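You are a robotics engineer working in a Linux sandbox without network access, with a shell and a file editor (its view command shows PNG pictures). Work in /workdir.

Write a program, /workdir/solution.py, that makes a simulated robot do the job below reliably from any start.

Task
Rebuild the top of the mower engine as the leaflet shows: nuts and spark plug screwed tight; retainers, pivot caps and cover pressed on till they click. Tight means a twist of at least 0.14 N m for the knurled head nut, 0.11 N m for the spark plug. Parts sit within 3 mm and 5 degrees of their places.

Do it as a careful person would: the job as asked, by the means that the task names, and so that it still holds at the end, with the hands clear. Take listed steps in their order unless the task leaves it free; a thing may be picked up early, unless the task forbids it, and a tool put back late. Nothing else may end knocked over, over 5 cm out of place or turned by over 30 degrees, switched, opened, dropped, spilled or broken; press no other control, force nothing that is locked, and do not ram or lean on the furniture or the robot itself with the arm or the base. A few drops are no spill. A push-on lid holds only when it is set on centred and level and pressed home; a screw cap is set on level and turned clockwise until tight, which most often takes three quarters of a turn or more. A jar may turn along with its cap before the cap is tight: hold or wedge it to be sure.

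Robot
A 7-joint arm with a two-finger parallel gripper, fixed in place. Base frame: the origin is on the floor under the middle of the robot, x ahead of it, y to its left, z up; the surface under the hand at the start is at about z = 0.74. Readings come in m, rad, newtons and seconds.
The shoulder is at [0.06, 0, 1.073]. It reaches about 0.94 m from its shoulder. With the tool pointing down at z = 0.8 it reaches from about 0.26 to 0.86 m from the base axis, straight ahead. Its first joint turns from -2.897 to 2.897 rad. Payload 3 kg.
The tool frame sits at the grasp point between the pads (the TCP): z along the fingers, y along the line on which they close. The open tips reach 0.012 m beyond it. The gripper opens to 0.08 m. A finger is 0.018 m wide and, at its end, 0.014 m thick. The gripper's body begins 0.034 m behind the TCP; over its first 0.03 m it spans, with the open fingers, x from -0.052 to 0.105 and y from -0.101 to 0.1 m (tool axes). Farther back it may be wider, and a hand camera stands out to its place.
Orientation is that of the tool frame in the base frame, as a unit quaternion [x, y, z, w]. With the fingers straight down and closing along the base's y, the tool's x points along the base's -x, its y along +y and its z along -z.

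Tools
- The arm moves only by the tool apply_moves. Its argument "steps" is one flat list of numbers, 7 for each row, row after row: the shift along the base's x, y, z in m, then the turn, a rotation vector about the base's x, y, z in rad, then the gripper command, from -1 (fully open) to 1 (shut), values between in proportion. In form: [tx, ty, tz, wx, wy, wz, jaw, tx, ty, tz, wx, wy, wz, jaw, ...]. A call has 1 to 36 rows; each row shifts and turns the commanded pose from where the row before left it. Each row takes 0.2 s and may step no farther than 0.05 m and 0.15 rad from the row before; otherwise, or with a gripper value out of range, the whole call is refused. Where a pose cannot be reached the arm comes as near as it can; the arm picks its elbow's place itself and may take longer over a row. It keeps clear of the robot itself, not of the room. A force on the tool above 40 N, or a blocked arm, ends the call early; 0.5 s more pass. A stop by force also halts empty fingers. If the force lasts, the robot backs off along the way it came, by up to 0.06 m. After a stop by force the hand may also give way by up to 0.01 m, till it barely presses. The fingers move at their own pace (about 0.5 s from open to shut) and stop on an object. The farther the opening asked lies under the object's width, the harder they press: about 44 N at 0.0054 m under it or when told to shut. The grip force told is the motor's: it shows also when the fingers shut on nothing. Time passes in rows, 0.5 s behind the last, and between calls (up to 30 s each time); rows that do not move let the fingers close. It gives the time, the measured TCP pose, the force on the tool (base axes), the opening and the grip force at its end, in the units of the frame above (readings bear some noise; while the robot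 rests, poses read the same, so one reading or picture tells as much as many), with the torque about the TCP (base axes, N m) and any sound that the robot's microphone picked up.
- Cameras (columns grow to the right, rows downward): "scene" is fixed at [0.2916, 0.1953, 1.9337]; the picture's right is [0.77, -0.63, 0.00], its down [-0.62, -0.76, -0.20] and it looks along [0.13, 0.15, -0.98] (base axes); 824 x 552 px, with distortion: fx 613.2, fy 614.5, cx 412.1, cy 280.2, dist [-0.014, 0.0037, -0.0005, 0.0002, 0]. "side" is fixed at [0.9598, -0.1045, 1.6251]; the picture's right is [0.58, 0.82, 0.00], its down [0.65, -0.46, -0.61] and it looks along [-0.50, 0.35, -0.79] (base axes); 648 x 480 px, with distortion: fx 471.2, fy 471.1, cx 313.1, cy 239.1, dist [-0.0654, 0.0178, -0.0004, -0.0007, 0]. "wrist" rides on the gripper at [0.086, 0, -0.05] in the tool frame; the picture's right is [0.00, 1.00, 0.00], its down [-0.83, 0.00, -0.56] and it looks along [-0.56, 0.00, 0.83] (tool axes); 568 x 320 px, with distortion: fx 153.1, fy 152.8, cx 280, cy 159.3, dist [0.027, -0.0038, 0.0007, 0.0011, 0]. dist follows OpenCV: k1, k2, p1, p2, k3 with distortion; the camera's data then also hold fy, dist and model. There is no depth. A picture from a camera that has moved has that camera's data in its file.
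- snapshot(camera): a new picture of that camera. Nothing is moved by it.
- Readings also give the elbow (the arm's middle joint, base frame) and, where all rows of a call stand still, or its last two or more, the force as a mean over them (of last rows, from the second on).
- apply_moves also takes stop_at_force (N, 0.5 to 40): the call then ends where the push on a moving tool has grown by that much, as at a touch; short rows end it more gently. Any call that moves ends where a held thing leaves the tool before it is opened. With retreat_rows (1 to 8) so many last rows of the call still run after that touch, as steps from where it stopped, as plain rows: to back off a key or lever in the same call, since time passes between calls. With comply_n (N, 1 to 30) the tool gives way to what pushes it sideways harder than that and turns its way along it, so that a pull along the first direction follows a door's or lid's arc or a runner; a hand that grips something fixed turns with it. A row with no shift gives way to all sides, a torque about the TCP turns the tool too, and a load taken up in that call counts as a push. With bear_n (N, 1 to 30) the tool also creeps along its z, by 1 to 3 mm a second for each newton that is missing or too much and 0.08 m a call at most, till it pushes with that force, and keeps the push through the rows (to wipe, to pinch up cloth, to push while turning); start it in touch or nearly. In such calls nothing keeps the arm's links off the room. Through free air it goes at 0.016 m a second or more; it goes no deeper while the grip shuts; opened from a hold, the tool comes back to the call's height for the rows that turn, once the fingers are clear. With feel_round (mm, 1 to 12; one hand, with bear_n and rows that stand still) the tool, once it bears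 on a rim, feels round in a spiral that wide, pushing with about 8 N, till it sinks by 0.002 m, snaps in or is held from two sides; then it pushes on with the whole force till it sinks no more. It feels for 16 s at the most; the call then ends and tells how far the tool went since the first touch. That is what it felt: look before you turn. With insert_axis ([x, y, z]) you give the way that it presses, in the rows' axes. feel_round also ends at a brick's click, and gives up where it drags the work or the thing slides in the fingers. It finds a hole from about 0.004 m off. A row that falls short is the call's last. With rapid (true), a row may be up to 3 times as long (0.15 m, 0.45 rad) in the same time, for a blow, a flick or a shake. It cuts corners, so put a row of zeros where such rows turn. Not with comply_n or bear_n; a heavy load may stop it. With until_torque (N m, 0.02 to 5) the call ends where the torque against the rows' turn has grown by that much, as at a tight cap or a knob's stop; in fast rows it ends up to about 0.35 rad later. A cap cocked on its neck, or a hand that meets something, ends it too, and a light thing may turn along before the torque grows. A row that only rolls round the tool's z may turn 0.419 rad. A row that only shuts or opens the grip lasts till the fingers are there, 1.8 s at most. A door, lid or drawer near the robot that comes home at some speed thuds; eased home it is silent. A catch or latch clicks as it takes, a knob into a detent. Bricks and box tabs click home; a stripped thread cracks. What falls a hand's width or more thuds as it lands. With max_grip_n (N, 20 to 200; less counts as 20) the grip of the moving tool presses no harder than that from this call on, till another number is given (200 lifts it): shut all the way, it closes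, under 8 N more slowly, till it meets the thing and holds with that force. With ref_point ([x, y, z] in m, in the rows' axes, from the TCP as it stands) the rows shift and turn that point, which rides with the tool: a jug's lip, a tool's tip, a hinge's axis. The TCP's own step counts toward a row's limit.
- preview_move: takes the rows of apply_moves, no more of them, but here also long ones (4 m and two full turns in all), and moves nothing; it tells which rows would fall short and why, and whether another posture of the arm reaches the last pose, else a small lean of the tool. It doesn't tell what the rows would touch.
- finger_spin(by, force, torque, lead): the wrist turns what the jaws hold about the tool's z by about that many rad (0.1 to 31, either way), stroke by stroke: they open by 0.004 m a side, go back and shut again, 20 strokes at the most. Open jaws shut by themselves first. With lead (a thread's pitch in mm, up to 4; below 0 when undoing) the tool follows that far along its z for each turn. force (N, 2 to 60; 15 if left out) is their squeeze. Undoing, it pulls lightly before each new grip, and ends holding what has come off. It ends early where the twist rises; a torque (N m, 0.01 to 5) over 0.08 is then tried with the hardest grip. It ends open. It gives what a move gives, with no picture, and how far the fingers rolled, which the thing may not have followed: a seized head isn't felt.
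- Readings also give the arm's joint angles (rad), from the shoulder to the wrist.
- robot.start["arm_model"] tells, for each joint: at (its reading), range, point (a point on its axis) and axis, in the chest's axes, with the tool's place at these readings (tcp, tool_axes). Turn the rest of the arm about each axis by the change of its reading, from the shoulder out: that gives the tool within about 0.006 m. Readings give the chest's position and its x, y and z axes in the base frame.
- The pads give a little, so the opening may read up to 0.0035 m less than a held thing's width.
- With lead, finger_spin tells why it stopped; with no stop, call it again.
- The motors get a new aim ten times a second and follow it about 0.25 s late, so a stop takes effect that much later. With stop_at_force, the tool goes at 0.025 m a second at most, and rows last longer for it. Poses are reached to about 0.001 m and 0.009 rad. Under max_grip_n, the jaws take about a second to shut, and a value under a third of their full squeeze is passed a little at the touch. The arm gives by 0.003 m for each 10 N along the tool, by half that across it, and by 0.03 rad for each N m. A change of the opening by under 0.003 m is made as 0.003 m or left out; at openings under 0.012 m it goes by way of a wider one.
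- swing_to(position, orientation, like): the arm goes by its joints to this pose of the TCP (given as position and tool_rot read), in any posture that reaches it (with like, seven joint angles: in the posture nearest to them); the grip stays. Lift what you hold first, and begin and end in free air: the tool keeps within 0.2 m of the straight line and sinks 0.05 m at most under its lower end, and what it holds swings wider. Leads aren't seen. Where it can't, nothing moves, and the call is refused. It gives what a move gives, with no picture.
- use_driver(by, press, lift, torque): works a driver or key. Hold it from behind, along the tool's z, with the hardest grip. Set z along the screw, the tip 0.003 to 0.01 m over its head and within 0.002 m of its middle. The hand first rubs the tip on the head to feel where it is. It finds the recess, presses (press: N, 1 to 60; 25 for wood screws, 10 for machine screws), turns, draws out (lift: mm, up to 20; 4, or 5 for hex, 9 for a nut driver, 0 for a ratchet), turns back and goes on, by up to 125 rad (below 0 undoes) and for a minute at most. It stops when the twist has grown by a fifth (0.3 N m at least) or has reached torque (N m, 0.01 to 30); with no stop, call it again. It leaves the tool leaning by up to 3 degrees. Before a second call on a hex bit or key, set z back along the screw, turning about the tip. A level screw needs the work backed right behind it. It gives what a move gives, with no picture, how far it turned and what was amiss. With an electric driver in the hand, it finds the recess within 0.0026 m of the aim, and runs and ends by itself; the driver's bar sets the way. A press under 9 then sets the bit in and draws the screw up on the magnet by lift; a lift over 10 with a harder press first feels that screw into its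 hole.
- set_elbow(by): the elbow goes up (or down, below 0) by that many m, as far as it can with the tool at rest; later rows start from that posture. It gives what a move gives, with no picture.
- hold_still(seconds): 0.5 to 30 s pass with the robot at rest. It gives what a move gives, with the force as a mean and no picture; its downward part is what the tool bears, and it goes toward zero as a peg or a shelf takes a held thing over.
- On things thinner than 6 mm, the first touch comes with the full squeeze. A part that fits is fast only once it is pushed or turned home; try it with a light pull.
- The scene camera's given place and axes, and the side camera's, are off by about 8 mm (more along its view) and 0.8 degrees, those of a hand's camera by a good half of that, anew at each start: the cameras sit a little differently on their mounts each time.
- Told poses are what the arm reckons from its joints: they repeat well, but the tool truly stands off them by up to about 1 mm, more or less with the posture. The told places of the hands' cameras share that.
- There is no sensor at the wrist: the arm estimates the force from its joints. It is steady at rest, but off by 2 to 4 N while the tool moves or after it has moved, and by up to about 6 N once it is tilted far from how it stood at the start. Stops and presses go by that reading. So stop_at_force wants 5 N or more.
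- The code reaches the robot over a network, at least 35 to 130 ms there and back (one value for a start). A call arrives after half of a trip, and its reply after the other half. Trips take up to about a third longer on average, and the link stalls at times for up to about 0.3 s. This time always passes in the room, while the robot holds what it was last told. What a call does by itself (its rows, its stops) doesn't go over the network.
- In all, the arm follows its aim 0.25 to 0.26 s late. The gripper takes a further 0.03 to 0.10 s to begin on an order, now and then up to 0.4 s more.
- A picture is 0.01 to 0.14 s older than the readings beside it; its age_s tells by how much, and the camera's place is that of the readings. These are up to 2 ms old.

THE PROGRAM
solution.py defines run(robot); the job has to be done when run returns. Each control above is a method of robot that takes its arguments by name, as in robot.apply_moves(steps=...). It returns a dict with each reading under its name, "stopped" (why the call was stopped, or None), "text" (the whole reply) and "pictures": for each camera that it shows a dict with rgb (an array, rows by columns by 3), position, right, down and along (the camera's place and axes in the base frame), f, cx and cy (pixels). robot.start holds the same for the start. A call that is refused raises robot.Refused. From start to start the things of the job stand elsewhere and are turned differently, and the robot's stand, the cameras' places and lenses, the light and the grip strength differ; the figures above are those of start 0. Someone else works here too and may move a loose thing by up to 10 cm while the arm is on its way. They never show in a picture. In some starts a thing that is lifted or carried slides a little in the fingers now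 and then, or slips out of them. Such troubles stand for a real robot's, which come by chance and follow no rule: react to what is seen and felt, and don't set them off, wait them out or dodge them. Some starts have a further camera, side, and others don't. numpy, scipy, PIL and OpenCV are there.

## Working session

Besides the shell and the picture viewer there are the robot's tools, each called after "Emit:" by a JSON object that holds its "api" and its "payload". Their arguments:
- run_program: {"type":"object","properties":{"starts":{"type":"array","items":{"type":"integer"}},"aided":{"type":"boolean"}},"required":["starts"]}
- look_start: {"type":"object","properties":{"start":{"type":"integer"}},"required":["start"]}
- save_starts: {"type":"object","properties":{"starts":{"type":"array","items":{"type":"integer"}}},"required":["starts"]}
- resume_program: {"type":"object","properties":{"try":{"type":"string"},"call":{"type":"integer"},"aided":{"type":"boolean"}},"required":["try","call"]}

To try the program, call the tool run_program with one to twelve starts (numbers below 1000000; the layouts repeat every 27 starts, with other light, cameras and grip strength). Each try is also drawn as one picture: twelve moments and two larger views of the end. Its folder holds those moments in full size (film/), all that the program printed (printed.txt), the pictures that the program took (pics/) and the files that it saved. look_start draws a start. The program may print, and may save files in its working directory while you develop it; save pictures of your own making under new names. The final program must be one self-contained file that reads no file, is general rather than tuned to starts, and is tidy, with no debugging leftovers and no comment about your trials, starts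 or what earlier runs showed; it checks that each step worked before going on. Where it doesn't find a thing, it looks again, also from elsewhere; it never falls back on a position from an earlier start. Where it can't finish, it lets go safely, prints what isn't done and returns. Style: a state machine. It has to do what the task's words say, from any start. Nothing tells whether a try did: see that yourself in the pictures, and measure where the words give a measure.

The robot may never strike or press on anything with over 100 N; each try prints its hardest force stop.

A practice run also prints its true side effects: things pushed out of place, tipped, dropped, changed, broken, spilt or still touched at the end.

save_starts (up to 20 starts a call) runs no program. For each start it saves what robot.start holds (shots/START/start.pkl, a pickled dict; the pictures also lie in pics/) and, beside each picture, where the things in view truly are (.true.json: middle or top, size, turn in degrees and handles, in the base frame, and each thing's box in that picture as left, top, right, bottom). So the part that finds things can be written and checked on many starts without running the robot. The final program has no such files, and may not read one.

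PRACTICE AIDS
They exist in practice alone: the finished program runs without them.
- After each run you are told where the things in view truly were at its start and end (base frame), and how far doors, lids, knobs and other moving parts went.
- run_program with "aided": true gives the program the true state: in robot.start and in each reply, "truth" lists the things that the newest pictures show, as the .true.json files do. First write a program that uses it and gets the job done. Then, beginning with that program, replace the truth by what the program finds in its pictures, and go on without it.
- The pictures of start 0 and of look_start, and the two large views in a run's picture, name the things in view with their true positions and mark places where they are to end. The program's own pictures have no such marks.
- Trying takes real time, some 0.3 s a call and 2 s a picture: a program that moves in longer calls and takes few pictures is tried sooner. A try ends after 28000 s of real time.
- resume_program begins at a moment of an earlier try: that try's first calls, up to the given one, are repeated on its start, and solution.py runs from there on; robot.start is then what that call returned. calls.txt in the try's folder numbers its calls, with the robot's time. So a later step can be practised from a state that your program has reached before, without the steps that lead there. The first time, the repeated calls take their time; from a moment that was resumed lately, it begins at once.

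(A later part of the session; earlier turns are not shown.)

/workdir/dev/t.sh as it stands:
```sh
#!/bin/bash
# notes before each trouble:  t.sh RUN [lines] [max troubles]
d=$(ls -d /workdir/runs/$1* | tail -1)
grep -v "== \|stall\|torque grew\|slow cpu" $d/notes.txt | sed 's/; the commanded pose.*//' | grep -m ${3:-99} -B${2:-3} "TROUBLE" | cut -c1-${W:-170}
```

Emit:
{"api": "run_program", "payload": {"starts": [84,85,86,90,91,92,93,94,95,96,100,101], "aided": true}}

```text
start 84: the program ran to its end; ended at 1804 s after 1078 calls; force stops 0; side effects: none; picture: runs/061_start84/film.png
truly, at the start (base frame, m): copper head gasket middle [0.325, 0.631, 0.755], turned -38.0 degrees; cylinder head middle [0.169, 0.53, 0.78], turned 110.0 degrees; push rod middle [0.677, 0.316, 0.808], turned -46.0 degrees; valve spring middle [0.6, 0.103, 0.75], turned 57.0 degrees; rocker arm middle [0.244, 0.834, 0.745], turned 172.0 degrees; push rod middle [0.712, 0.277, 0.808], turned -46.0 degrees; valve spring middle [0.673, 0.481, 0.75], turned -108.0 degrees; rocker arm middle [0.408, 0.706, 0.745], turned 1.0 degrees; knurled head nut middle [0.539, 0.266, 0.749], turned -26.0 degrees; knurled head nut middle [0.514, 0.223, 0.749], turned 132.0 degrees; knurled head nut middle [0.703, -0.018, 0.749], turned 86.0 degrees; knurled head nut middle [0.553, 0.21, 0.749], turned 41.0 degrees; spark plug middle [0.45, 0.205, 0.75], turned -124.0 degrees; spring retainer middle [0.557, 0.576, 0.744], turned 118.0 degrees; spring retainer middle [0.755, 0.442, 0.744], turned 97.0 degrees; red pivot cap middle [0.589, 0.148, 0.748], turned 51.0 degrees
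truly, at the end (base frame, m): copper head gasket middle [0.457, 0.457, 0.901], turned -45.0 degrees; cylinder head middle [0.457, 0.458, 0.942], turned -45.0 degrees; push rod middle [0.5, 0.476, 0.903], turned -45.0 degrees; valve spring middle [0.462, 0.439, 0.945], turned 42.0 degrees; rocker arm middle [0.458, 0.481, 0.971], turned 136.0 degrees; push rod middle [0.477, 0.5, 0.903], turned -45.0 degrees; valve spring middle [0.439, 0.462, 0.945], turned -48.0 degrees; rocker arm middle [0.481, 0.458, 0.971], turned -44.0 degrees; knurled head nut middle [0.44, 0.508, 0.944], turned 41.0 degrees; knurled head nut middle [0.508, 0.44, 0.944], turned 155.0 degrees; knurled head nut middle [0.461, 0.393, 0.944], turned -118.0 degrees; knurled head nut middle [0.393, 0.461, 0.944], turned 174.0 degrees; spark plug middle [0.426, 0.426, 0.958], turned -174.0 degrees; spring retainer middle [0.461, 0.439, 0.96], turned 24.0 degrees; spring retainer middle [0.438, 0.462, 0.96], turned 161.0 degrees; red pivot cap middle [0.48, 0.459, 0.978], turned -172.0 degrees
The engine's top is rebuilt.

start 85: the program ran to its end; ended at 1953 s after 1132 calls; force stops 0; side effects: none; picture: runs/061_start85/film.png
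truly, at the start (base frame, m): copper head gasket middle [0.244, 0.627, 0.755], turned -58.0 degrees; cylinder head middle [0.17, 0.448, 0.78], turned -127.0 degrees; push rod middle [0.606, 0.213, 0.808], turned -50.0 degrees; valve spring middle [0.332, 0.27, 0.75], turned 159.0 degrees; rocker arm middle [0.146, 0.718, 0.745], turned -90.0 degrees; push rod middle [0.638, 0.172, 0.808], turned -50.0 degrees; valve spring middle [0.383, 0.134, 0.75], turned 82.0 degrees; rocker arm middle [0.079, 0.527, 0.745], turned -57.0 degrees; knurled head nut middle [0.459, 0.089, 0.749], turned 25.0 degrees; knurled head nut middle [0.405, 0.199, 0.749], turned -5.0 degrees; knurled head nut middle [0.601, 0.391, 0.749], turned -139.0 degrees; knurled head nut middle [0.567, 0.045, 0.749], turned -4.0 degrees; spark plug middle [0.459, 0.517, 0.75], turned -12.0 degrees; spring retainer middle [0.742, 0.386, 0.744], turned 114.0 degrees; spring retainer middle [0.471, 0.143, 0.744], turned 146.0 degrees; red pivot cap middle [0.778, 0.241, 0.748], turned 175.0 degrees
truly, at the end (base frame, m): copper head gasket middle [0.386, 0.387, 0.901], turned -45.0 degrees; cylinder head middle [0.387, 0.388, 0.942], turned -45.0 degrees; push rod middle [0.429, 0.408, 0.903], turned -45.0 degrees; valve spring middle [0.368, 0.393, 0.945], turned 68.0 degrees; rocker arm middle [0.411, 0.389, 0.971], turned 135.0 degrees; push rod middle [0.406, 0.43, 0.903], turned -45.0 degrees; valve spring middle [0.392, 0.37, 0.945], turned 54.0 degrees; rocker arm middle [0.387, 0.411, 0.971], turned 135.0 degrees; knurled head nut middle [0.437, 0.369, 0.944], turned -172.0 degrees; knurled head nut middle [0.39, 0.322, 0.944], turned 95.0 degrees; knurled head nut middle [0.322, 0.39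, 0.944], turned 20.0 degrees; knurled head nut middle [0.369, 0.437, 0.944], turned 147.0 degrees; spark plug middle [0.356, 0.357, 0.958], turned -175.0 degrees; spring retainer middle [0.368, 0.392, 0.96], turned 66.0 degrees; spring retainer middle [0.391, 0.37, 0.96], turned 114.0 degrees; red pivot cap middle [0.387, 0.411, 0.978], turned -50.0 degrees
Trouble: the arm was stopped on its way.
The engine's top is rebuilt.

start 86: the program ran to its end; ended at 1915 s after 1078 calls; force stops 0; side effects: none; picture: runs/061_start86/film.png
truly, at the start (base frame, m): copper head gasket middle [0.745, 0.125, 0.755], turned -90.0 degrees; cylinder head middle [0.587, 0.19, 0.78], turned -56.0 degrees; push rod middle [0.719, -0.414, 0.808], turned -95.0 degrees; valve spring middle [0.552, -0.259, 0.75], turned -64.0 degrees; rocker arm middle [0.577, 0.053, 0.745], turned 72.0 degrees; push rod middle [0.713, -0.466, 0.808], turned -95.0 degrees; valve spring middle [0.505, -0.244, 0.75], turned -97.0 degrees; rocker arm middle [0.556, 0.324, 0.745], turned 80.0 degrees; knurled head nut middle [0.595, -0.253, 0.749], turned 114.0 degrees; knurled head nut middle [0.645, -0.385, 0.749], turned -179.0 degrees; knurled head nut middle [0.531, -0.337, 0.749], turned 115.0 degrees; knurled head nut middle [0.531, -0.55, 0.749], turned 135.0 degrees; spark plug middle [0.59, -0.073, 0.75], turned 178.0 degrees; spring retainer middle [0.628, -0.49, 0.744], turned -158.0 degrees; spring retainer middle [0.807, -0.279, 0.744], turned -19.0 degrees; red pivot cap middle [0.821, -0.207, 0.748], turned -1.0 degrees
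truly, at the end (base frame, m): copper head gasket middle [0.696, -0.099, 0.901], turned -90.0 degrees; cylinder head middle [0.698, -0.101, 0.942], turned -90.0 degrees; push rod middle [0.741, -0.117, 0.903], turned -105.0 degrees; valve spring middle [0.687, -0.117, 0.945], turned -111.0 degrees; rocker arm middle [0.714, -0.085, 0.971], turned -90.0 degrees; push rod middle [0.741, -0.084, 0.903], turned -90.0 degrees; valve spring middle [0.687, -0.085, 0.945], turned -52.0 degrees; rocker arm middle [0.714, -0.118, 0.971], turned -89.0 degrees; knurled head nut middle [0.72, -0.052, 0.944], turned -178.0 degrees; knurled head nut middle [0.654, -0.148, 0.944], turned -69.0 degrees; knurled head nut middle [0.72, -0.148, 0.944], turned -116.0 degrees; knurled head nut middle [0.654, -0.052, 0.944], turned -91.0 degrees; spark plug middle [0.654, -0.101, 0.958], turned 142.0 degrees; spring retainer middle [0.688, -0.117, 0.96], turned 158.0 degrees; red pivot cap middle [0.715, -0.117, 0.978], turned 17.0 degrees; valve cover middle [0.714, -0.101, 0.971], turned 90.0 degrees
Trouble: the arm was stopped on its way.
Trouble: the arm was stopped on its way.
The engine's top is rebuilt.

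start 90: the program ran to its end; ended at 1748 s after 996 calls; force stops 0; side effects: none; picture: runs/061_start90/film.png
truly, at the start (base frame, m): copper head gasket middle [0.533, 0.176, 0.755], turned -79.0 degrees; cylinder head middle [0.364, 0.159, 0.78], turned -87.0 degrees; push rod middle [0.546, -0.356, 0.808], turned -89.0 degrees; valve spring middle [0.485, -0.241, 0.75], turned -3.0 degrees; rocker arm middle [0.649, 0.096, 0.745], turned -96.0 degrees; push rod middle [0.546, -0.409, 0.808], turned -89.0 degrees; valve spring middle [0.389, -0.338, 0.75], turned 164.0 degrees; rocker arm middle [0.583, 0.465, 0.745], turned 134.0 degrees; knurled head nut middle [0.339, -0.302, 0.749], turned -1.0 degrees; knurled head nut middle [0.36, -0.153, 0.749], turned -87.0 degrees; knurled head nut middle [0.4, -0.421, 0.749], turned 173.0 degrees; knurled head nut middle [0.361, -0.473, 0.749], turned -94.0 degrees; spark plug middle [0.426, -0.294, 0.75], turned 140.0 degrees; spring retainer middle [0.645, -0.373, 0.744], turned 100.0 degrees; spring retainer middle [0.463, -0.428, 0.744], turned -1.0 degrees; red pivot cap middle [0.343, -0.072, 0.748], turned -42.0 degrees
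truly, at the end (base frame, m): copper head gasket middle [0.496, -0.05, 0.901], turned -90.0 degrees; cylinder head middle [0.498, -0.049, 0.942], turned -90.0 degrees; push rod middle [0.541, -0.066, 0.903], turned -91.0 degrees; valve spring middle [0.487, -0.065, 0.945], turned -168.0 degrees; rocker arm middle [0.514, -0.034, 0.971], turned 90.0 degrees; push rod middle [0.542, -0.034, 0.903], turned -90.0 degrees; valve spring middle [0.488, -0.033, 0.945], turned 134.0 degrees; rocker arm middle [0.514, -0.066, 0.971], turned -90.0 degrees; knurled head nut middle [0.454, -0.002, 0.944], turned 36.0 degrees; knurled head nut middle [0.52, -0.002, 0.944], turned -60.0 degrees; knurled head nut middle [0.52, -0.098, 0.944], turned -61.0 degrees; knurled head nut middle [0.454, -0.098, 0.944], turned 15.0 degrees; spark plug middle [0.454, -0.05, 0.958], turned 179.0 degrees; spring retainer middle [0.488, -0.065, 0.96], turned -46.0 degrees; red pivot cap middle [0.515, -0.033, 0.978], turned -104.0 degrees; red pivot cap middle [0.515, -0.065, 0.978], turned -28.0 degrees
The engine's top is rebuilt.

start 91: the program ran to its end; ended at 1809 s after 1067 calls; force stops 0; side effects: none; picture: runs/061_start91/film.png
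truly, at the start (base frame, m): copper head gasket middle [0.556, -0.05, 0.755], turned -103.0 degrees; cylinder head middle [0.307, -0.076, 0.78], turned 99.0 degrees; push rod middle [0.5, -0.567, 0.808], turned -87.0 degrees; valve spring middle [0.315, -0.55, 0.75], turned 172.0 degrees; rocker arm middle [0.512, 0.128, 0.745], turned -49.0 degrees; push rod middle [0.502, -0.62, 0.808], turned -87.0 degrees; valve spring middle [0.436, -0.504, 0.75], turned 170.0 degrees; rocker arm middle [0.286, 0.124, 0.745], turned 109.0 degrees; knurled head nut middle [0.29, -0.431, 0.749], turned -64.0 degrees; knurled head nut middle [0.339, -0.607, 0.749], turned -117.0 degrees; knurled head nut middle [0.598, -0.304, 0.749], turned -92.0 degrees; knurled head nut middle [0.428, -0.648, 0.749], turned 131.0 degrees; spark plug middle [0.585, -0.247, 0.75], turned -81.0 degrees; spring retainer middle [0.337, -0.708, 0.744], turned 5.0 degrees; spring retainer middle [0.265, -0.639, 0.744], turned 127.0 degrees; red pivot cap middle [0.264, -0.278, 0.748], turned -62.0 degrees
truly, at the end (base frame, m): copper head gasket middle [0.447, -0.3, 0.901], turned -90.0 degrees; cylinder head middle [0.446, -0.3, 0.942], turned -90.0 degrees; push rod middle [0.49, -0.317, 0.903], turned -90.0 degrees; valve spring middle [0.436, -0.316, 0.945], turned 100.0 degrees; rocker arm middle [0.464, -0.285, 0.971], turned -90.0 degrees; push rod middle [0.49, -0.284, 0.903], turned -90.0 degrees; valve spring middle [0.436, -0.284, 0.945], turned -142.0 degrees; rocker arm middle [0.463, -0.316, 0.971], turned 90.0 degrees; knurled head nut middle [0.47, -0.252, 0.944], turned 152.0 degrees; knurled head nut middle [0.404, -0.348, 0.944], turned 0.0 degrees; knurled head nut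 middle [0.404, -0.252, 0.944], turned 51.0 degrees; knurled head nut middle [0.47, -0.348, 0.944], turned -97.0 degrees; spark plug middle [0.402, -0.3, 0.958], turned 145.0 degrees; spring retainer middle [0.436, -0.316, 0.96], turned -39.0 degrees; spring retainer middle [0.436, -0.284, 0.96], turned 171.0 degrees; red pivot cap middle [0.463, -0.284, 0.978], turned 161.0 degrees
The engine's top is rebuilt.

start 92: the program ran to its end; ended at 3112 s after 1668 calls; force stops 1, the hardest at 40 N; side effects: none; picture: runs/061_start92/film.png
truly, at the start (base frame, m): copper head gasket middle [0.46, 0.616, 0.755], turned -38.0 degrees; cylinder head middle [0.339, 0.491, 0.78], turned -113.0 degrees; push rod middle [0.786, 0.415, 0.808], turned -76.0 degrees; valve spring middle [0.491, 0.318, 0.75], turned -65.0 degrees; rocker arm middle [0.404, 0.718, 0.745], turned 111.0 degrees; push rod middle [0.798, 0.364, 0.808], turned -76.0 degrees; valve spring middle [0.536, 0.237, 0.75], turned 125.0 degrees; rocker arm middle [0.646, 0.537, 0.745], turned 51.0 degrees; knurled head nut middle [0.519, 0.287, 0.749], turned -55.0 degrees; knurled head nut middle [0.644, 0.085, 0.749], turned 49.0 degrees; knurled head nut middle [0.859, 0.284, 0.749], turned 60.0 degrees; knurled head nut middle [0.736, 0.055, 0.749], turned -155.0 degrees; spark plug middle [0.84, 0.101, 0.75], turned 36.0 degrees; spring retainer middle [0.83, 0.243, 0.744], turned 78.0 degrees; spring retainer middle [0.902, 0.14, 0.744], turned 120.0 degrees; red pivot cap middle [0.603, 0.189, 0.748], turned 175.0 degrees
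truly, at the end (base frame, m): copper head gasket middle [0.563, 0.423, 0.901], turned -45.0 degrees; cylinder head middle [0.564, 0.423, 0.942], turned -45.0 degrees; push rod middle [0.606, 0.443, 0.903], turned 92.0 degrees; valve spring middle [0.545, 0.427, 0.945], turned 25.0 degrees; rocker arm middle [0.587, 0.423, 0.971], turned -45.0 degrees; push rod middle [0.583, 0.466, 0.903], turned -90.0 degrees; valve spring middle [0.567, 0.405, 0.945], turned 80.0 degrees; rocker arm middle [0.564, 0.446, 0.971], turned -45.0 degrees; knurled head nut middle [0.614, 0.404, 0.944], turned 107.0 degrees; knurled head nut middle [0.567, 0.358, 0.944], turned -148.0 degrees; knurled head nut middle [0.499, 0.426, 0.944], turned -153.0 degrees; knurled head nut middle [0.546, 0.472, 0.944], turned -1.0 degrees; spark plug middle [0.533, 0.391, 0.958], turned -175.0 degrees; spring retainer middle [0.546, 0.427, 0.96], turned 159.0 degrees; spring retainer middle [0.568, 0.404, 0.96], turned 113.0 degrees; red pivot cap middle [0.587, 0.423, 0.978], turned -62.0 degrees
Trouble: the push rod met something beside the rocker.
Trouble: the rocker cannot be reached.
Trouble: the fingers did not close on the rocker as they should.
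Trouble: the push rod does not go into its hole.
Trouble: the push rod does not go into its hole.
The engine's top is rebuilt.

start 93: the program ran to its end; ended at 2455 s after 1356 calls; force stops 0; side effects: none; picture: runs/061_start93/film.png
truly, at the start (base frame, m): copper head gasket middle [0.795, 0.163, 0.755], turned -106.0 degrees; cylinder head middle [0.563, 0.13, 0.78], turned -174.0 degrees; push rod middle [0.796, -0.328, 0.808], turned -72.0 degrees; valve spring middle [0.717, -0.484, 0.75], turned -2.0 degrees; rocker arm middle [0.577, 0.45, 0.745], turned -63.0 degrees; push rod middle [0.81, -0.379, 0.808], turned -73.0 degrees; valve spring middle [0.609, -0.215, 0.75], turned -101.0 degrees; rocker arm middle [0.839, 0.291, 0.745], turned 18.0 degrees; knurled head nut middle [0.535, -0.015, 0.749], turned 24.0 degrees; knurled head nut middle [0.697, -0.225, 0.749], turned 153.0 degrees; knurled head nut middle [0.583, -0.354, 0.749], turned -89.0 degrees; knurled head nut middle [0.626, -0.396, 0.749], turned -29.0 degrees; spark plug middle [0.854, -0.355, 0.75], turned -171.0 degrees; spring retainer middle [0.528, -0.092, 0.744], turned -74.0 degrees; spring retainer middle [0.616, -0.513, 0.744], turned -23.0 degrees; red pivot cap middle [0.76, -0.214, 0.748], turned -126.0 degrees
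truly, at the end (base frame, m): copper head gasket middle [0.697, -0.05, 0.901], turned -90.0 degrees; cylinder head middle [0.698, -0.051, 0.942], turned -90.0 degrees; push rod middle [0.741, -0.035, 0.903], turned -92.0 degrees; valve spring middle [0.688, -0.035, 0.945], turned 11.0 degrees; rocker arm middle [0.715, -0.068, 0.971], turned 90.0 degrees; push rod middle [0.742, -0.066, 0.903], turned -72.0 degrees; valve spring middle [0.688, -0.068, 0.945], turned 168.0 degrees; rocker arm middle [0.714, -0.035, 0.971], turned -90.0 degrees; knurled head nut middle [0.654, -0.098, 0.944], turned 180.0 degrees; knurled head nut middle [0.654, -0.002, 0.944], turned -91.0 degrees; knurled head nut middle [0.72, -0.098, 0.944], turned 40.0 degrees; knurled head nut middle [0.72, -0.002, 0.944], turned 87.0 degrees; spark plug middle [0.654, -0.051, 0.958], turned 140.0 degrees; spring retainer middle [0.688, -0.067, 0.96], turned -89.0 degrees; spring retainer middle [0.688, -0.035, 0.96], turned -46.0 degrees; red pivot cap middle [0.715, -0.067, 0.978], turned -34.0 degrees
Trouble: a swing was stopped.
Trouble: the push rod slipped out of the fingers.
The engine's top is rebuilt.

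start 94: the program ran to its end; ended at 2086 s after 1199 calls; force stops 0; side effects: none; picture: runs/061_start94/film.png
truly, at the start (base frame, m): copper head gasket middle [0.263, 0.72, 0.755], turned -49.0 degrees; cylinder head middle [0.153, 0.607, 0.78], turned -26.0 degrees; push rod middle [0.636, 0.371, 0.808], turned -47.0 degrees; valve spring middle [0.47, 0.314, 0.75], turned -127.0 degrees; rocker arm middle [0.076, 0.741, 0.745], turned -16.0 degrees; push rod middle [0.67, 0.332, 0.808], turned -47.0 degrees; valve spring middle [0.821, 0.383, 0.75], turned 122.0 degrees; rocker arm middle [0.174, 0.816, 0.745], turned -79.0 degrees; knurled head nut middle [0.53, 0.282, 0.749], turned 120.0 degrees; knurled head nut middle [0.689, 0.49, 0.749], turned 116.0 degrees; knurled head nut middle [0.563, 0.197, 0.749], turned 101.0 degrees; knurled head nut middle [0.605, 0.217, 0.749], turned 160.0 degrees; spark plug middle [0.485, 0.203, 0.75], turned -35.0 degrees; spring retainer middle [0.672, 0.11, 0.744], turned 113.0 degrees; spring retainer middle [0.608, 0.567, 0.744], turned -69.0 degrees; red pivot cap middle [0.355, 0.317, 0.748], turned 80.0 degrees
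truly, at the end (base frame, m): copper head gasket middle [0.386, 0.528, 0.901], turned -45.0 degrees; cylinder head middle [0.387, 0.529, 0.942], turned -45.0 degrees; push rod middle [0.428, 0.548, 0.903], turned -46.0 degrees; valve spring middle [0.391, 0.511, 0.945], turned -171.0 degrees; rocker arm middle [0.41, 0.529, 0.971], turned 134.0 degrees; push rod middle [0.406, 0.571, 0.903], turned -45.0 degrees; valve spring middle [0.368, 0.534, 0.945], turned -149.0 degrees; rocker arm middle [0.387, 0.553, 0.971], turned 134.0 degrees; knurled head nut middle [0.437, 0.511, 0.944], turned -88.0 degrees; knurled head nut middle [0.369, 0.578, 0.944], turned 133.0 degrees; knurled head nut middle [0.322, 0.532, 0.944], turned -77.0 degrees; knurled head nut middle [0.39, 0.464, 0.944], turned -43.0 degrees; spark plug middle [0.355, 0.498, 0.958], turned -160.0 degrees; spring retainer middle [0.391, 0.511, 0.96], turned 67.0 degrees; spring retainer middle [0.368, 0.534, 0.96], turned 21.0 degrees; red pivot cap middle [0.41, 0.53, 0.978], turned -100.0 degrees
The engine's top is rebuilt.

start 95: the program ran to its end; ended at 2843 s after 1559 calls; force stops 0; side effects: none; picture: runs/061_start95/film.png
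truly, at the start (base frame, m): copper head gasket middle [0.362, 0.643, 0.755], turned -51.0 degrees; cylinder head middle [0.196, 0.551, 0.78], turned -101.0 degrees; push rod middle [0.698, 0.239, 0.808], turned -52.0 degrees; valve spring middle [0.582, 0.303, 0.75], turned 174.0 degrees; rocker arm middle [0.147, 0.755, 0.745], turned -154.0 degrees; push rod middle [0.729, 0.197, 0.808], turned -52.0 degrees; valve spring middle [0.829, 0.155, 0.75], turned -177.0 degrees; rocker arm middle [0.237, 0.753, 0.745], turned -96.0 degrees; knurled head nut middle [0.547, 0.199, 0.749], turned 156.0 degrees; knurled head nut middle [0.586, 0.094, 0.749], turned 91.0 degrees; knurled head nut middle [0.577, 0.154, 0.749], turned -144.0 degrees; knurled head nut middle [0.591, 0.232, 0.749], turned -25.0 degrees; spark plug middle [0.511, 0.127, 0.75], turned -65.0 degrees; spring retainer middle [0.837, 0.257, 0.744], turned 70.0 degrees; spring retainer middle [0.829, 0.343, 0.744], turned 171.0 degrees; red pivot cap middle [0.361, 0.365, 0.748], turned -65.0 degrees
truly, at the end (base frame, m): copper head gasket middle [0.457, 0.458, 0.901], turned -45.0 degrees; cylinder head middle [0.458, 0.458, 0.942], turned -45.0 degrees; push rod middle [0.478, 0.5, 0.903], turned -47.0 degrees; valve spring middle [0.44, 0.462, 0.945], turned 174.0 degrees; rocker arm middle [0.459, 0.481, 0.971], turned 125.0 degrees; push rod middle [0.501, 0.477, 0.903], turned -45.0 degrees; valve spring middle [0.463, 0.44, 0.945], turned -132.0 degrees; rocker arm middle [0.482, 0.458, 0.971], turned 158.0 degrees; knurled head nut middle [0.508, 0.44, 0.944], turned -25.0 degrees; knurled head nut middle [0.393, 0.461, 0.944], turned -121.0 degrees; knurled head nut middle [0.461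, 0.393, 0.944], turned 13.0 degrees; knurled head nut middle [0.44, 0.508, 0.944], turned 47.0 degrees; spark plug middle [0.427, 0.427, 0.958], turned -165.0 degrees; spring retainer middle [0.463, 0.439, 0.96], turned -21.0 degrees; spring retainer middle [0.44, 0.462, 0.96], turned 159.0 degrees; red pivot cap middle [0.482, 0.458, 0.978], turned 25.0 degrees
Trouble: the fingers did not close on the nut as they should.
Trouble: a swing was stopped.
Trouble: a swing was stopped.
Trouble: the cover is not where it was.
Trouble: the cover keeps moving.
Trouble: the fingers did not close on the cover as they should.
Trouble: the cover keeps moving.
Trouble: the fingers did not close on the cover as they should.
Trouble: the arm was stopped on its way.
Trouble: the cover does not go on.
Trouble: the cover does not go on.
Trouble: the arm was stopped on its way.
Not done: cover.

start 96: the program ran to its end; ended at 2110 s after 1160 calls; force stops 0; side effects: none; picture: runs/061_start96/film.png
truly, at the start (base frame, m): copper head gasket middle [0.279, 0.599, 0.755], turned -43.0 degrees; cylinder head middle [0.173, 0.428, 0.78], turned -89.0 degrees; push rod middle [0.607, 0.232, 0.808], turned -30.0 degrees; valve spring middle [0.56, 0.353, 0.75], turned 21.0 degrees; rocker arm middle [0.4, 0.602, 0.745], turned 41.0 degrees; push rod middle [0.652, 0.204, 0.808], turned -30.0 degrees; valve spring middle [0.507, 0.141, 0.75], turned 31.0 degrees; rocker arm middle [0.136, 0.652, 0.745], turned 50.0 degrees; knurled head nut middle [0.568, 0.055, 0.749], turned -51.0 degrees; knurled head nut middle [0.364, 0.215, 0.749], turned -112.0 degrees; knurled head nut middle [0.438, 0.117, 0.749], turned 57.0 degrees; knurled head nut middle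 [0.392, 0.166, 0.749], turned -140.0 degrees; spark plug middle [0.676, 0.282, 0.75], turned 41.0 degrees; spring retainer middle [0.485, 0.037, 0.744], turned 6.0 degrees; spring retainer middle [0.805, 0.332, 0.744], turned -30.0 degrees; red pivot cap middle [0.262, 0.3, 0.748], turned 128.0 degrees
truly, at the end (base frame, m): copper head gasket middle [0.386, 0.387, 0.901], turned -44.0 degrees; cylinder head middle [0.387, 0.388, 0.942], turned -45.0 degrees; push rod middle [0.429, 0.406, 0.903], turned -45.0 degrees; rocker arm middle [0.388, 0.411, 0.971], turned 135.0 degrees; push rod middle [0.406, 0.43, 0.903], turned -45.0 degrees; valve spring middle [0.392, 0.369, 0.945], turned 115.0 degrees; rocker arm middle [0.41, 0.388, 0.971], turned -45.0 degrees; knurled head nut middle [0.437, 0.369, 0.944], turned 124.0 degrees; knurled head nut middle [0.369, 0.437, 0.944], turned -60.0 degrees; knurled head nut middle [0.322, 0.39, 0.944], turned -57.0 degrees; knurled head nut middle [0.39, 0.322, 0.944], turned 105.0 degrees; spark plug middle [0.356, 0.356, 0.958], turned -174.0 degrees; spring retainer middle [0.392, 0.369, 0.96], turned 97.0 degrees; spring retainer middle [0.369, 0.392, 0.96], turned 54.0 degrees; red pivot cap middle [0.388, 0.411, 0.978], turned -113.0 degrees; red pivot cap middle [0.411, 0.388, 0.978], turned -56.0 degrees
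Trouble: the rocker does not go over its post.
Trouble: the arm was stopped on its way.
The engine's top is rebuilt.

start 100: the program ran to its end; ended at 1763 s after 1019 calls; force stops 0; side effects: none; picture: runs/061_start100/film.png
truly, at the start (base frame, m): copper head gasket middle [0.595, -0.213, 0.755], turned -147.0 degrees; cylinder head middle [0.474, -0.12, 0.78], turned -131.0 degrees; push rod middle [0.309, -0.704, 0.808], turned -136.0 degrees; valve spring middle [0.191, -0.418, 0.75], turned 165.0 degrees; rocker arm middle [0.537, -0.296, 0.745], turned -126.0 degrees; push rod middle [0.27, -0.74, 0.808], turned -136.0 degrees; valve spring middle [0.195, -0.344, 0.75], turned -168.0 degrees; rocker arm middle [0.492, -0.56, 0.745], turned -178.0 degrees; knurled head nut middle [0.276, -0.24, 0.749], turned -124.0 degrees; knurled head nut middle [0.524, -0.472, 0.749], turned -41.0 degrees; knurled head nut middle [0.119, -0.564, 0.749], turned 39.0 degrees; knurled head nut middle [0.137, -0.431, 0.749], turned 41.0 degrees; spark plug middle [0.1, -0.408, 0.75], turned 135.0 degrees; spring retainer middle [0.059, -0.481, 0.744], turned 36.0 degrees; spring retainer middle [0.031, -0.529, 0.744], turned -33.0 degrees; red pivot cap middle [0.156, -0.575, 0.748], turned 135.0 degrees
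truly, at the end (base frame, m): copper head gasket middle [0.386, -0.386, 0.901], turned -135.0 degrees; cylinder head middle [0.387, -0.387, 0.942], turned -135.0 degrees; push rod middle [0.407, -0.43, 0.903], turned -135.0 degrees; valve spring middle [0.392, -0.369, 0.945], turned -166.0 degrees; rocker arm middle [0.411, -0.388, 0.971], turned 44.0 degrees; push rod middle [0.429, -0.407, 0.903], turned -135.0 degrees; valve spring middle [0.369, -0.392, 0.945], turned -111.0 degrees; rocker arm middle [0.387, -0.411, 0.971], turned 44.0 degrees; knurled head nut middle [0.322, -0.39, 0.944], turned 32.0 degrees; knurled head nut middle [0.39, -0.322, 0.944], turned 22.0 degrees; knurled head nut middle [0.437, -0.369, 0.944], turned 96.0 degrees; knurled head nut middle [0.369, -0.437, 0.944], turned -59.0 degrees; spark plug middle [0.356, -0.356, 0.958], turned 94.0 degrees; spring retainer middle [0.369, -0.392, 0.96], turned 97.0 degrees; spring retainer middle [0.392, -0.369, 0.96], turned -32.0 degrees; red pivot cap middle [0.388, -0.411, 0.978], turned -180.0 degrees
The engine's top is rebuilt.

start 101: the program ran to its end; ended at 1885 s after 1122 calls; force stops 0; side effects: none; picture: runs/061_start101/film.png
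truly, at the start (base frame, m): copper head gasket middle [0.442, 0.572, 0.755], turned -40.0 degrees; cylinder head middle [0.098, 0.498, 0.78], turned -85.0 degrees; push rod middle [0.697, 0.157, 0.808], turned -45.0 degrees; valve spring middle [0.408, 0.469, 0.75], turned 51.0 degrees; rocker arm middle [0.167, 0.6, 0.745], turned 41.0 degrees; push rod middle [0.734, 0.119, 0.808], turned -45.0 degrees; valve spring middle [0.597, 0.228, 0.75], turned -21.0 degrees; rocker arm middle [0.354, 0.673, 0.745], turned 167.0 degrees; knurled head nut middle [0.688, 0.269, 0.749], turned -95.0 degrees; knurled head nut middle [0.854, 0.125, 0.749], turned 176.0 degrees; knurled head nut middle [0.57, 0.033, 0.749], turned -157.0 degrees; knurled head nut middle [0.575, 0.156, 0.749], turned 96.0 degrees; spark plug middle [0.749, 0.175, 0.75], turned -135.0 degrees; spring retainer middle [0.568, -0.041, 0.744], turned -89.0 degrees; spring retainer middle [0.798, 0.064, 0.744], turned -121.0 degrees; red pivot cap middle [0.283, 0.329, 0.748], turned 159.0 degrees
truly, at the end (base frame, m): copper head gasket middle [0.457, 0.316, 0.901], turned -45.0 degrees; cylinder head middle [0.458, 0.316, 0.942], turned -45.0 degrees; push rod middle [0.5, 0.336, 0.903], turned -45.0 degrees; rocker arm middle [0.459, 0.339, 0.971], turned -45.0 degrees; push rod middle [0.478, 0.359, 0.903], turned -59.0 degrees; valve spring middle [0.441, 0.321, 0.945], turned 3.0 degrees; rocker arm middle [0.483, 0.317, 0.971], turned -45.0 degrees; knurled head nut middle [0.461, 0.252, 0.944], turned -10.0 degrees; knurled head nut middle [0.393, 0.32, 0.944], turned -29.0 degrees; knurled head nut middle [0.508, 0.298, 0.944], turned 64.0 degrees; knurled head nut middle [0.44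, 0.366, 0.944], turned 168.0 degrees; spark plug middle [0.427, 0.285, 0.958], turned -175.0 degrees; spring retainer middle [0.463, 0.298, 0.96], turned -177.0 degrees; spring retainer middle [0.44, 0.32, 0.96], turned -22.0 degrees; red pivot cap middle [0.482, 0.317, 0.978], turned -111.0 degrees; red pivot cap middle [0.459, 0.34, 0.978], turned 85.0 degrees
The engine's top is rebuilt.
```

```bash
cd /workdir && dev/t.sh 061_start95 7 14 | cut -c1-220
```

```text
[199 v35 t395] grip head gap=59.9 force=29.2 miss=(-0.41,0.00,0.50) cost=0.00
[204 v36 t406] load head held=0.69 match=0.35 seen=0.74 slide=11.3
[207 v36 t414] lower above=0.10 off=(-0.19,-0.40) force=(-0.60,-0.40,-4.3)
[211 v37 t418] inspect head 90 0 match=0.53 seen=1.00 at=(0.26,0.38,0.00) turn=0.33 share=0.67
[215 v38 t427] inspect head 270 0 match=0.71 seen=1.00 at=(0.74,0.57,0.00) turn=0.15 share=0.65
[219 v39 t437] sight nut match=0.73 seen=1.00 share=0.90 moved=1.22
[227 v39 t448] grip nut gap=0.00 force=22.5 miss=(-0.29,0.00,0.30) cost=0.00
[227 v39 t448] TROUBLE the fingers did not close on the nut as they should 
--
[985 v77 t1734] feel above=1.10 off=(1.73,0.43,-1.10) clicked=0
[986 v77 t1737] !! {'heard': 'snap'}
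[986 v77 t1737] pressed above=0.00 clicked=1 force=(-5.2,-5.2,20.9)
[990 v78 t1742] inspect retainer None 0 match=0.75 seen=1.00 at=(0.05,-0.07,0.00) turn=0.00 share=0.17
[994 v79 t1749] sight push rod match=0.95 seen=1.00 share=1.00 moved=0.79
[1000 v79 t1758] grip push rod gap=5.0 force=29.2 miss=(-0.30,0.00,0.18) cost=0.00
[1004 v79 t1765] !! {'stopped': 'the held thing left the tool
[1004 v79 t1765] TROUBLE a swing was stopped 
--
[1255 v114 t2227] !! {'heard': 'snap'}
[1255 v114 t2227] pressed above=-0.40 clicked=1 force=(-7.1,-5.2,21.1)
[1259 v115 t2232] inspect pivot cap None 0 match=0.65 seen=1.00 at=(0.53,-0.49,0.00) turn=0.00 share=0.92
[1263 v116 t2241] sight cover match=1.00 seen=1.00 share=0.85 moved=0.99
[1265 v117 t2242] sight cover match=0.98 seen=1.00 share=0.84 moved=0.30
[1270 v117 t2250] grip cover gap=67.0 force=29.3 miss=(-0.01,0.00,0.10) cost=0.00
[1273 v117 t2257] !! {'stopped': 'the held thing left the tool
[1273 v117 t2257] TROUBLE a swing was stopped 
[1279 v118 t2270] search cover moved=141.5 at=(-279.6,-182.2,-160.0) tilt=0.00
[1283 v119 t2281] sight cover match=0.37 seen=1.00 share=0.07 moved=6.0
[1287 v120 t2288] TROUBLE the cover is not where it was 
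--
[1320 v128 t2351] sight cover match=0.35 seen=1.00 share=0.88 moved=6.2
[1324 v129 t2362] search cover moved=3.8 at=(-417.6,71.4,-160.0) tilt=0.00
[1328 v130 t2374] sight cover match=0.47 seen=1.00 share=0.84 moved=5.3
[1330 v131 t2376] sight cover match=0.55 seen=1.00 share=0.82 moved=0.19
[1332 v132 t2378] sight cover match=0.51 seen=1.00 share=0.83 moved=0.73
[1334 v133 t2379] sight cover match=0.43 seen=1.00 share=0.82 moved=0.66
[1338 v134 t2391] search cover moved=5.1 at=(-417.5,71.9,-160.0) tilt=0.00
[1338 v134 t2391] TROUBLE the cover keeps moving 
[1367 v141 t2438] relocate cover at=(-421.0,73.0,-160.0)
[1371 v142 t2452] sight cover match=0.37 seen=1.00 share=0.82 moved=0.38
[1375 v143 t2464] search cover moved=3.6 at=(-417.5,72.3,-160.0) tilt=0.00
[1379 v144 t2476] sight cover match=0.49 seen=1.00 share=0.84 moved=4.9
[1386 v144 t2486] grip cover gap=71.4 force=28.8 miss=(0.19,-0.00,2.6) cost=5.0
[1386 v144 t2486] TROUBLE the fingers did not close on the cover as they should 
[1388 v144 t2490] relocate cover at=(-421.6,74.9,-160.0)
[1390 v145 t2492] sight cover match=0.48 seen=1.00 share=0.88 moved=8.1
[1394 v146 t2501] sight cover match=0.67 seen=1.00 share=0.90 moved=11.0
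[1398 v147 t2511] sight cover match=0.57 seen=1.00 share=0.78 moved=3.3
[1402 v148 t2520] sight cover match=0.74 seen=1.00 share=0.89 moved=2.5
[1406 v149 t2529] sight cover match=0.61 seen=1.00 share=0.78 moved=2.4
[1406 v149 t2529] TROUBLE the cover keeps moving 
[1407 v149 t2532] relocate cover at=(-433.4,84.1,-160.0)
[1411 v150 t2540] sight cover match=0.76 seen=1.00 share=0.91 moved=12.8
[1413 v151 t2542] sight cover match=0.75 seen=1.00 share=0.89 moved=8.2
[1415 v152 t2543] sight cover match=0.73 seen=1.00 share=0.87 moved=4.8
[1419 v152 t2550] grip cover gap=2.8 force=29.4 miss=(-0.32,0.00,-0.27) cost=9.0
[1419 v152 t2550] TROUBLE the fingers did not close on the cover as they should 
[1449 v159 t2598] relocate cover at=(-439.7,50.7,-160.0)
[1453 v160 t2612] sight cover match=0.65 seen=1.00 share=0.81 moved=4.9
[1459 v160 t2621] grip cover gap=67.4 force=29.3 miss=(-0.35,0.00,-0.13) cost=5.0
[1462 v160 t2627] !! {'stopped': 'stopped in row 3: the held thing left the tool
[1462 v160 t2627] TROUBLE the arm was stopped on its way 
--
[1484 v165 t2681] sight cover match=0.54 seen=1.00 share=0.92 moved=5.7
[1488 v165 t2688] grip cover gap=67.4 force=29.1 miss=(-0.01,-0.00,0.20) cost=0.00
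[1493 v166 t2696] load cover held=0.32 match=0.60 seen=0.84 slide=8.5
[1495 v166 t2701] lower above=31.1 off=(-0.58,-0.35) force=(0.40,-0.80,-1.00)
[1496 v166 t2703] lower above=31.1 off=(0.27,-0.34) force=(0.60,-0.40,-0.90)
[1497 v166 t2714] !! {'stopped': 'stopped in row 10: it sank and bears again, or is held from two sides
[1497 v166 t2714] feel above=27.8 off=(1.30,3.8,-27.8) clicked=0
[1497 v166 t2714] TROUBLE the cover does not go on 
[1500 v167 t2719] load cover held=0.49 match=0.58 seen=0.84 slide=3.1
[1504 v167 t2727] lower above=27.9 off=(-0.50,-0.56) force=(-0.80,0.00,-0.40)
[1505 v167 t2728] lower above=27.7 off=(-0.22,-0.42) force=(-0.70,0.40,-1.00)
[1506 v167 t2745] feel above=27.8 off=(1.22,-3.7,-27.8) clicked=0
[1506 v167 t2745] TROUBLE the cover does not go on 
[1510 v167 t2756] drift planned=(1.29,0.36,-0.00,2.2,-0.00,0.56,-0.00) got=(1.04,0.37,0.25,2.2,-0.17,0.57,0.12)
[1547 v175 t2824] sight cover match=0.77 seen=1.00 share=0.93 moved=12.6
[1549 v176 t2826] sight cover match=0.67 seen=1.00 share=0.93 moved=0.64
[1555 v176 t2835] grip cover gap=67.0 force=28.5 miss=(0.29,-0.00,0.20) cost=0.00
[1556 v176 t2836] !! {'stopped': 'stopped in row 5: the held thing left the tool
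[1556 v176 t2836] TROUBLE the arm was stopped on its way 
```

View /workdir/runs/061_start95/film.png

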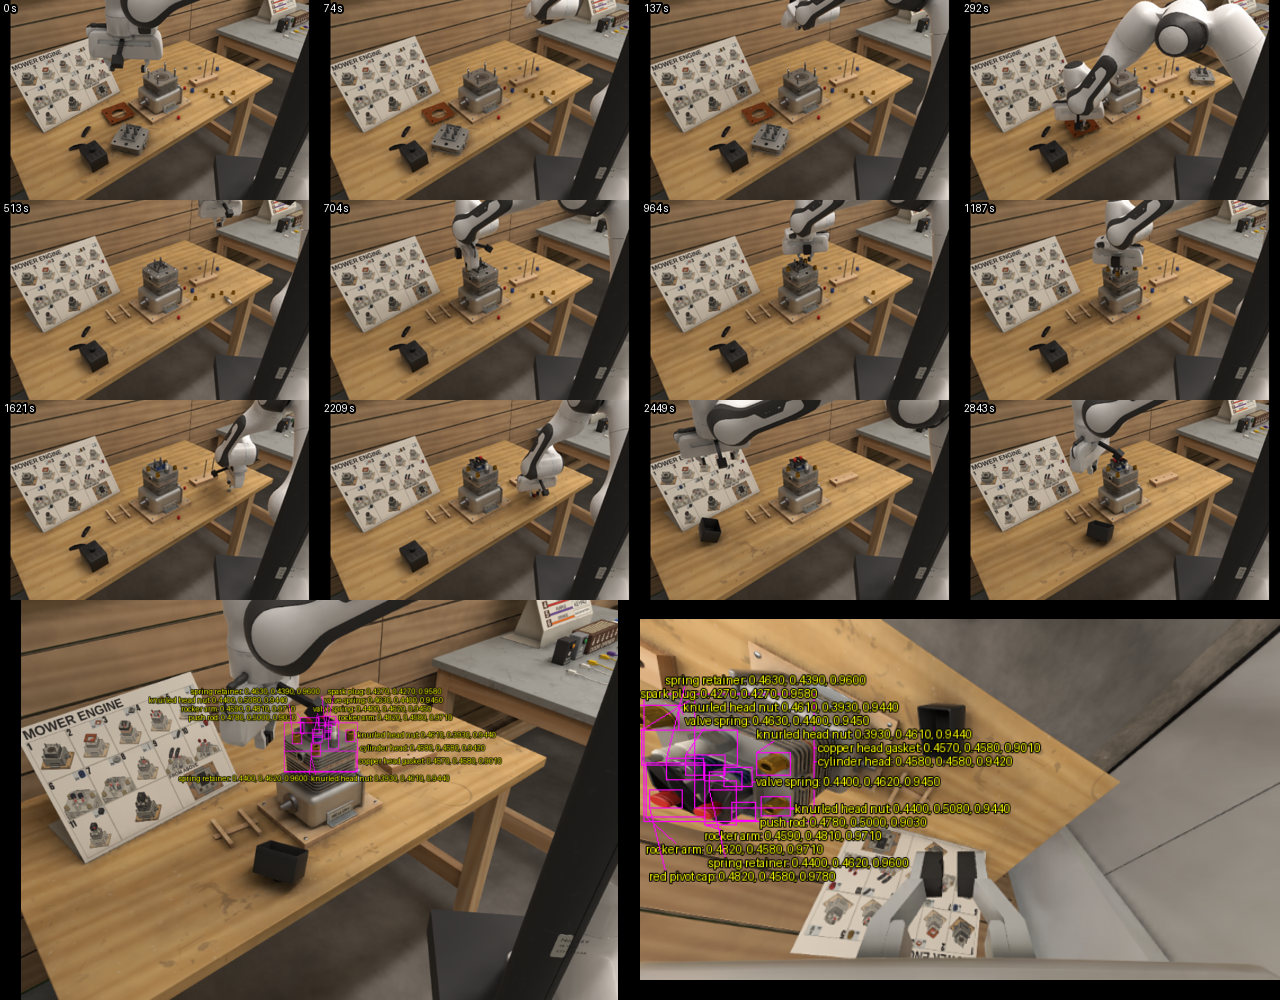

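```bash
cd /workdir && for s in 85 86 92 96; do echo == $s; dev/t.sh 061_start$s 5 8 | cut -c1-200; done
```

```text
== 85
[1009 v75 t1726] inspect rocker None 0 match=0.81 seen=1.00 at=(0.33,0.45,0.00) turn=4.0 share=0.85
[1009 v75 t1726] relocate rocker at=(-316.1,-107.3,-160.0)
[1013 v76 t1733] sight rocker match=0.97 seen=1.00 share=0.65 moved=2.2
[1019 v76 t1742] grip rocker gap=65.4 force=28.7 miss=(-0.05,-0.00,0.40) cost=10.0
[1023 v76 t1750] !! {'stopped': 'stopped in row 3: the held thing left the tool
[1023 v76 t1750] TROUBLE the arm was stopped on its way 
== 86
[65 v15 t128] slot match=1.00 seen=1.00 lean=(-1.39,-3.9,-0.02)
[65 v15 t128] relocate cover at=(-497.4,66.8,-160.0)
[69 v16 t138] sight cover match=0.98 seen=1.00 share=0.81 moved=1.16
[73 v16 t144] grip cover gap=67.0 force=36.8 miss=(-0.15,0.00,-0.47) cost=5.0
[75 v16 t148] !! {'stopped': 'stopped in row 6: the held thing left the tool
[75 v16 t148] TROUBLE the arm was stopped on its way 
--
[176 v30 t376] search retainer moved=2.5 at=(177.9,119.4,-160.0) tilt=0.00
[176 v30 t376] bred retainer spare=2.5 q4=0.75 swivel=0.00 n=69
[180 v31 t386] sight retainer match=0.87 seen=1.00 share=0.63 moved=1.58
[186 v31 t394] grip retainer gap=19.1 force=37.8 miss=(-0.42,0.00,0.14) cost=10.5
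[188 v31 t398] !! {'stopped': 'stopped in row 6: the held thing left the tool
[188 v31 t398] TROUBLE the arm was stopped on its way 
== 92
[183 v34 t353] pushed stopped=0 lean=5.2 way=(0.98,-0.20,0.00) match=0.92 seen=1.00 at=(77.7,133.0) moved=(20.8,-4.6,0.00) turned=-0.66 want=0.00
[192 v35 t369] pushed stopped=0 lean=5.2 way=(0.98,-0.21,0.00) match=0.92 seen=1.00 at=(97.8,128.7) moved=(20.2,-4.3,0.00) turned=-0.43 want=0.00
[200 v36 t384] pushed stopped=0 lean=4.8 way=(0.99,0.13,0.00) match=0.84 seen=1.00 at=(117.0,125.1) moved=(19.2,-3.6,0.00) turned=-5.1 want=-8.7
[207 v37 t398] pushed stopped=0 lean=5.2 way=(1.00,0.04,0.00) match=0.82 seen=1.00 at=(135.7,119.6) moved=(18.7,-5.5,0.00) turned=-5.3 want=-8.7
[210 v37 t403] rake touch above=22.5
[210 v37 t403] TROUBLE the push rod met something beside the rocker 
--
[505 v74 t972] pushed stopped=0 lean=0.15 way=(0.92,-0.38,0.00) match=0.97 seen=0.87 at=(134.5,105.7) moved=(-0.13,0.24,0.00) turned=0.19 want=-8.7
[509 v75 t984] holder match=1.00 seen=1.00 moved=(-3.2,-2.0,0.00)
[513 v76 t994] rod tip match=1.00 seen=1.00 shift=(12.7,-0.60,4.7)
[517 v76 t1003] bred rocker spare=-10.1 q4=0.00 swivel=-0.45 n=0
[517 v76 t1003] bred rocker spare=-10.1 q4=0.00 swivel=-0.45 n=0
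[517 v76 t1003] TROUBLE the rocker cannot be reached 
--
[587 v88 t1159] holder match=0.98 seen=1.00 moved=(-3.8,-3.7,0.00)
[591 v89 t1169] rod tip match=0.74 seen=1.00 shift=(6.5,-0.23,2.3)
[595 v89 t1177] bred rocker spare=5.2 q4=1.55 swivel=0.45 n=255
[599 v90 t1186] sight rocker match=1.00 seen=1.00 share=0.58 moved=1.29
[603 v90 t1193] grip rocker gap=0.00 force=29.6 miss=(-0.01,-0.00,-0.27) cost=22.7
[603 v90 t1193] TROUBLE the fingers did not close on the rocker as they should 
--
[1461 v138 t2700] grip push rod gap=4.9 force=37.8 miss=(-0.20,0.00,-0.02) cost=5.0
[1467 v139 t2712] rod tip match=0.43 seen=1.00 shift=(7.9,1.73,1.40)
[1471 v139 t2720] lower above=95.2 off=(16.5,-0.06) force=(-0.30,1.10,1.90)
[1472 v139 t2722] lower above=95.2 off=(16.4,-0.06) force=(-0.10,0.60,1.80)
[1473 v139 t2739] feel above=94.1 off=(15.5,2.3,-92.8) clicked=0
[1474 v139 t2740] TROUBLE the push rod does not go into its hole 
[1477 v140 t2745] rod tip match=0.90 seen=1.00 shift=(15.4,-0.84,2.8)
[1481 v140 t2753] lower above=93.8 off=(11.1,-0.34) force=(1.70,2.3,2.2)
[1482 v140 t2754] lower above=93.8 off=(10.8,0.08) force=(1.20,2.2,1.60)
[1483 v140 t2772] feel above=93.6 off=(10.6,2.2,-93.0) clicked=0
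[1484 v140 t2773] TROUBLE the push rod does not go into its hole 
== 96
[993 v79 t1785] load rocker held=0.53 match=0.67 seen=0.58 slide=4.1
[995 v79 t1790] lower above=5.6 off=(-0.83,-0.01) force=(-0.10,0.60,2.3)
[996 v79 t1791] lower above=5.6 off=(-0.83,-0.01) force=(0.10,0.50,2.5)
[997 v79 t1797] !! {'stopped': 'stopped in row 10: it sank and bears again, or is held from two sides
[997 v79 t1797] feel above=5.3 off=(-1.75,0.35,-5.3) clicked=0
[997 v79 t1797] TROUBLE the rocker does not go over its post 
--
[1007 v81 t1812] inspect rocker None 0 match=0.72 seen=1.00 at=(0.83,-0.56,0.00) turn=3.4 share=0.86
[1007 v81 t1812] relocate rocker at=(-143.3,171.2,-160.0)
[1011 v82 t1820] sight rocker match=0.95 seen=1.00 share=0.57 moved=0.39
[1017 v82 t1829] grip rocker gap=65.2 force=37.2 miss=(-0.05,-0.00,0.22) cost=19.0
[1018 v82 t1831] !! {'stopped': 'stopped in row 6: the held thing left the tool
[1018 v82 t1831] TROUBLE the arm was stopped on its way 
```

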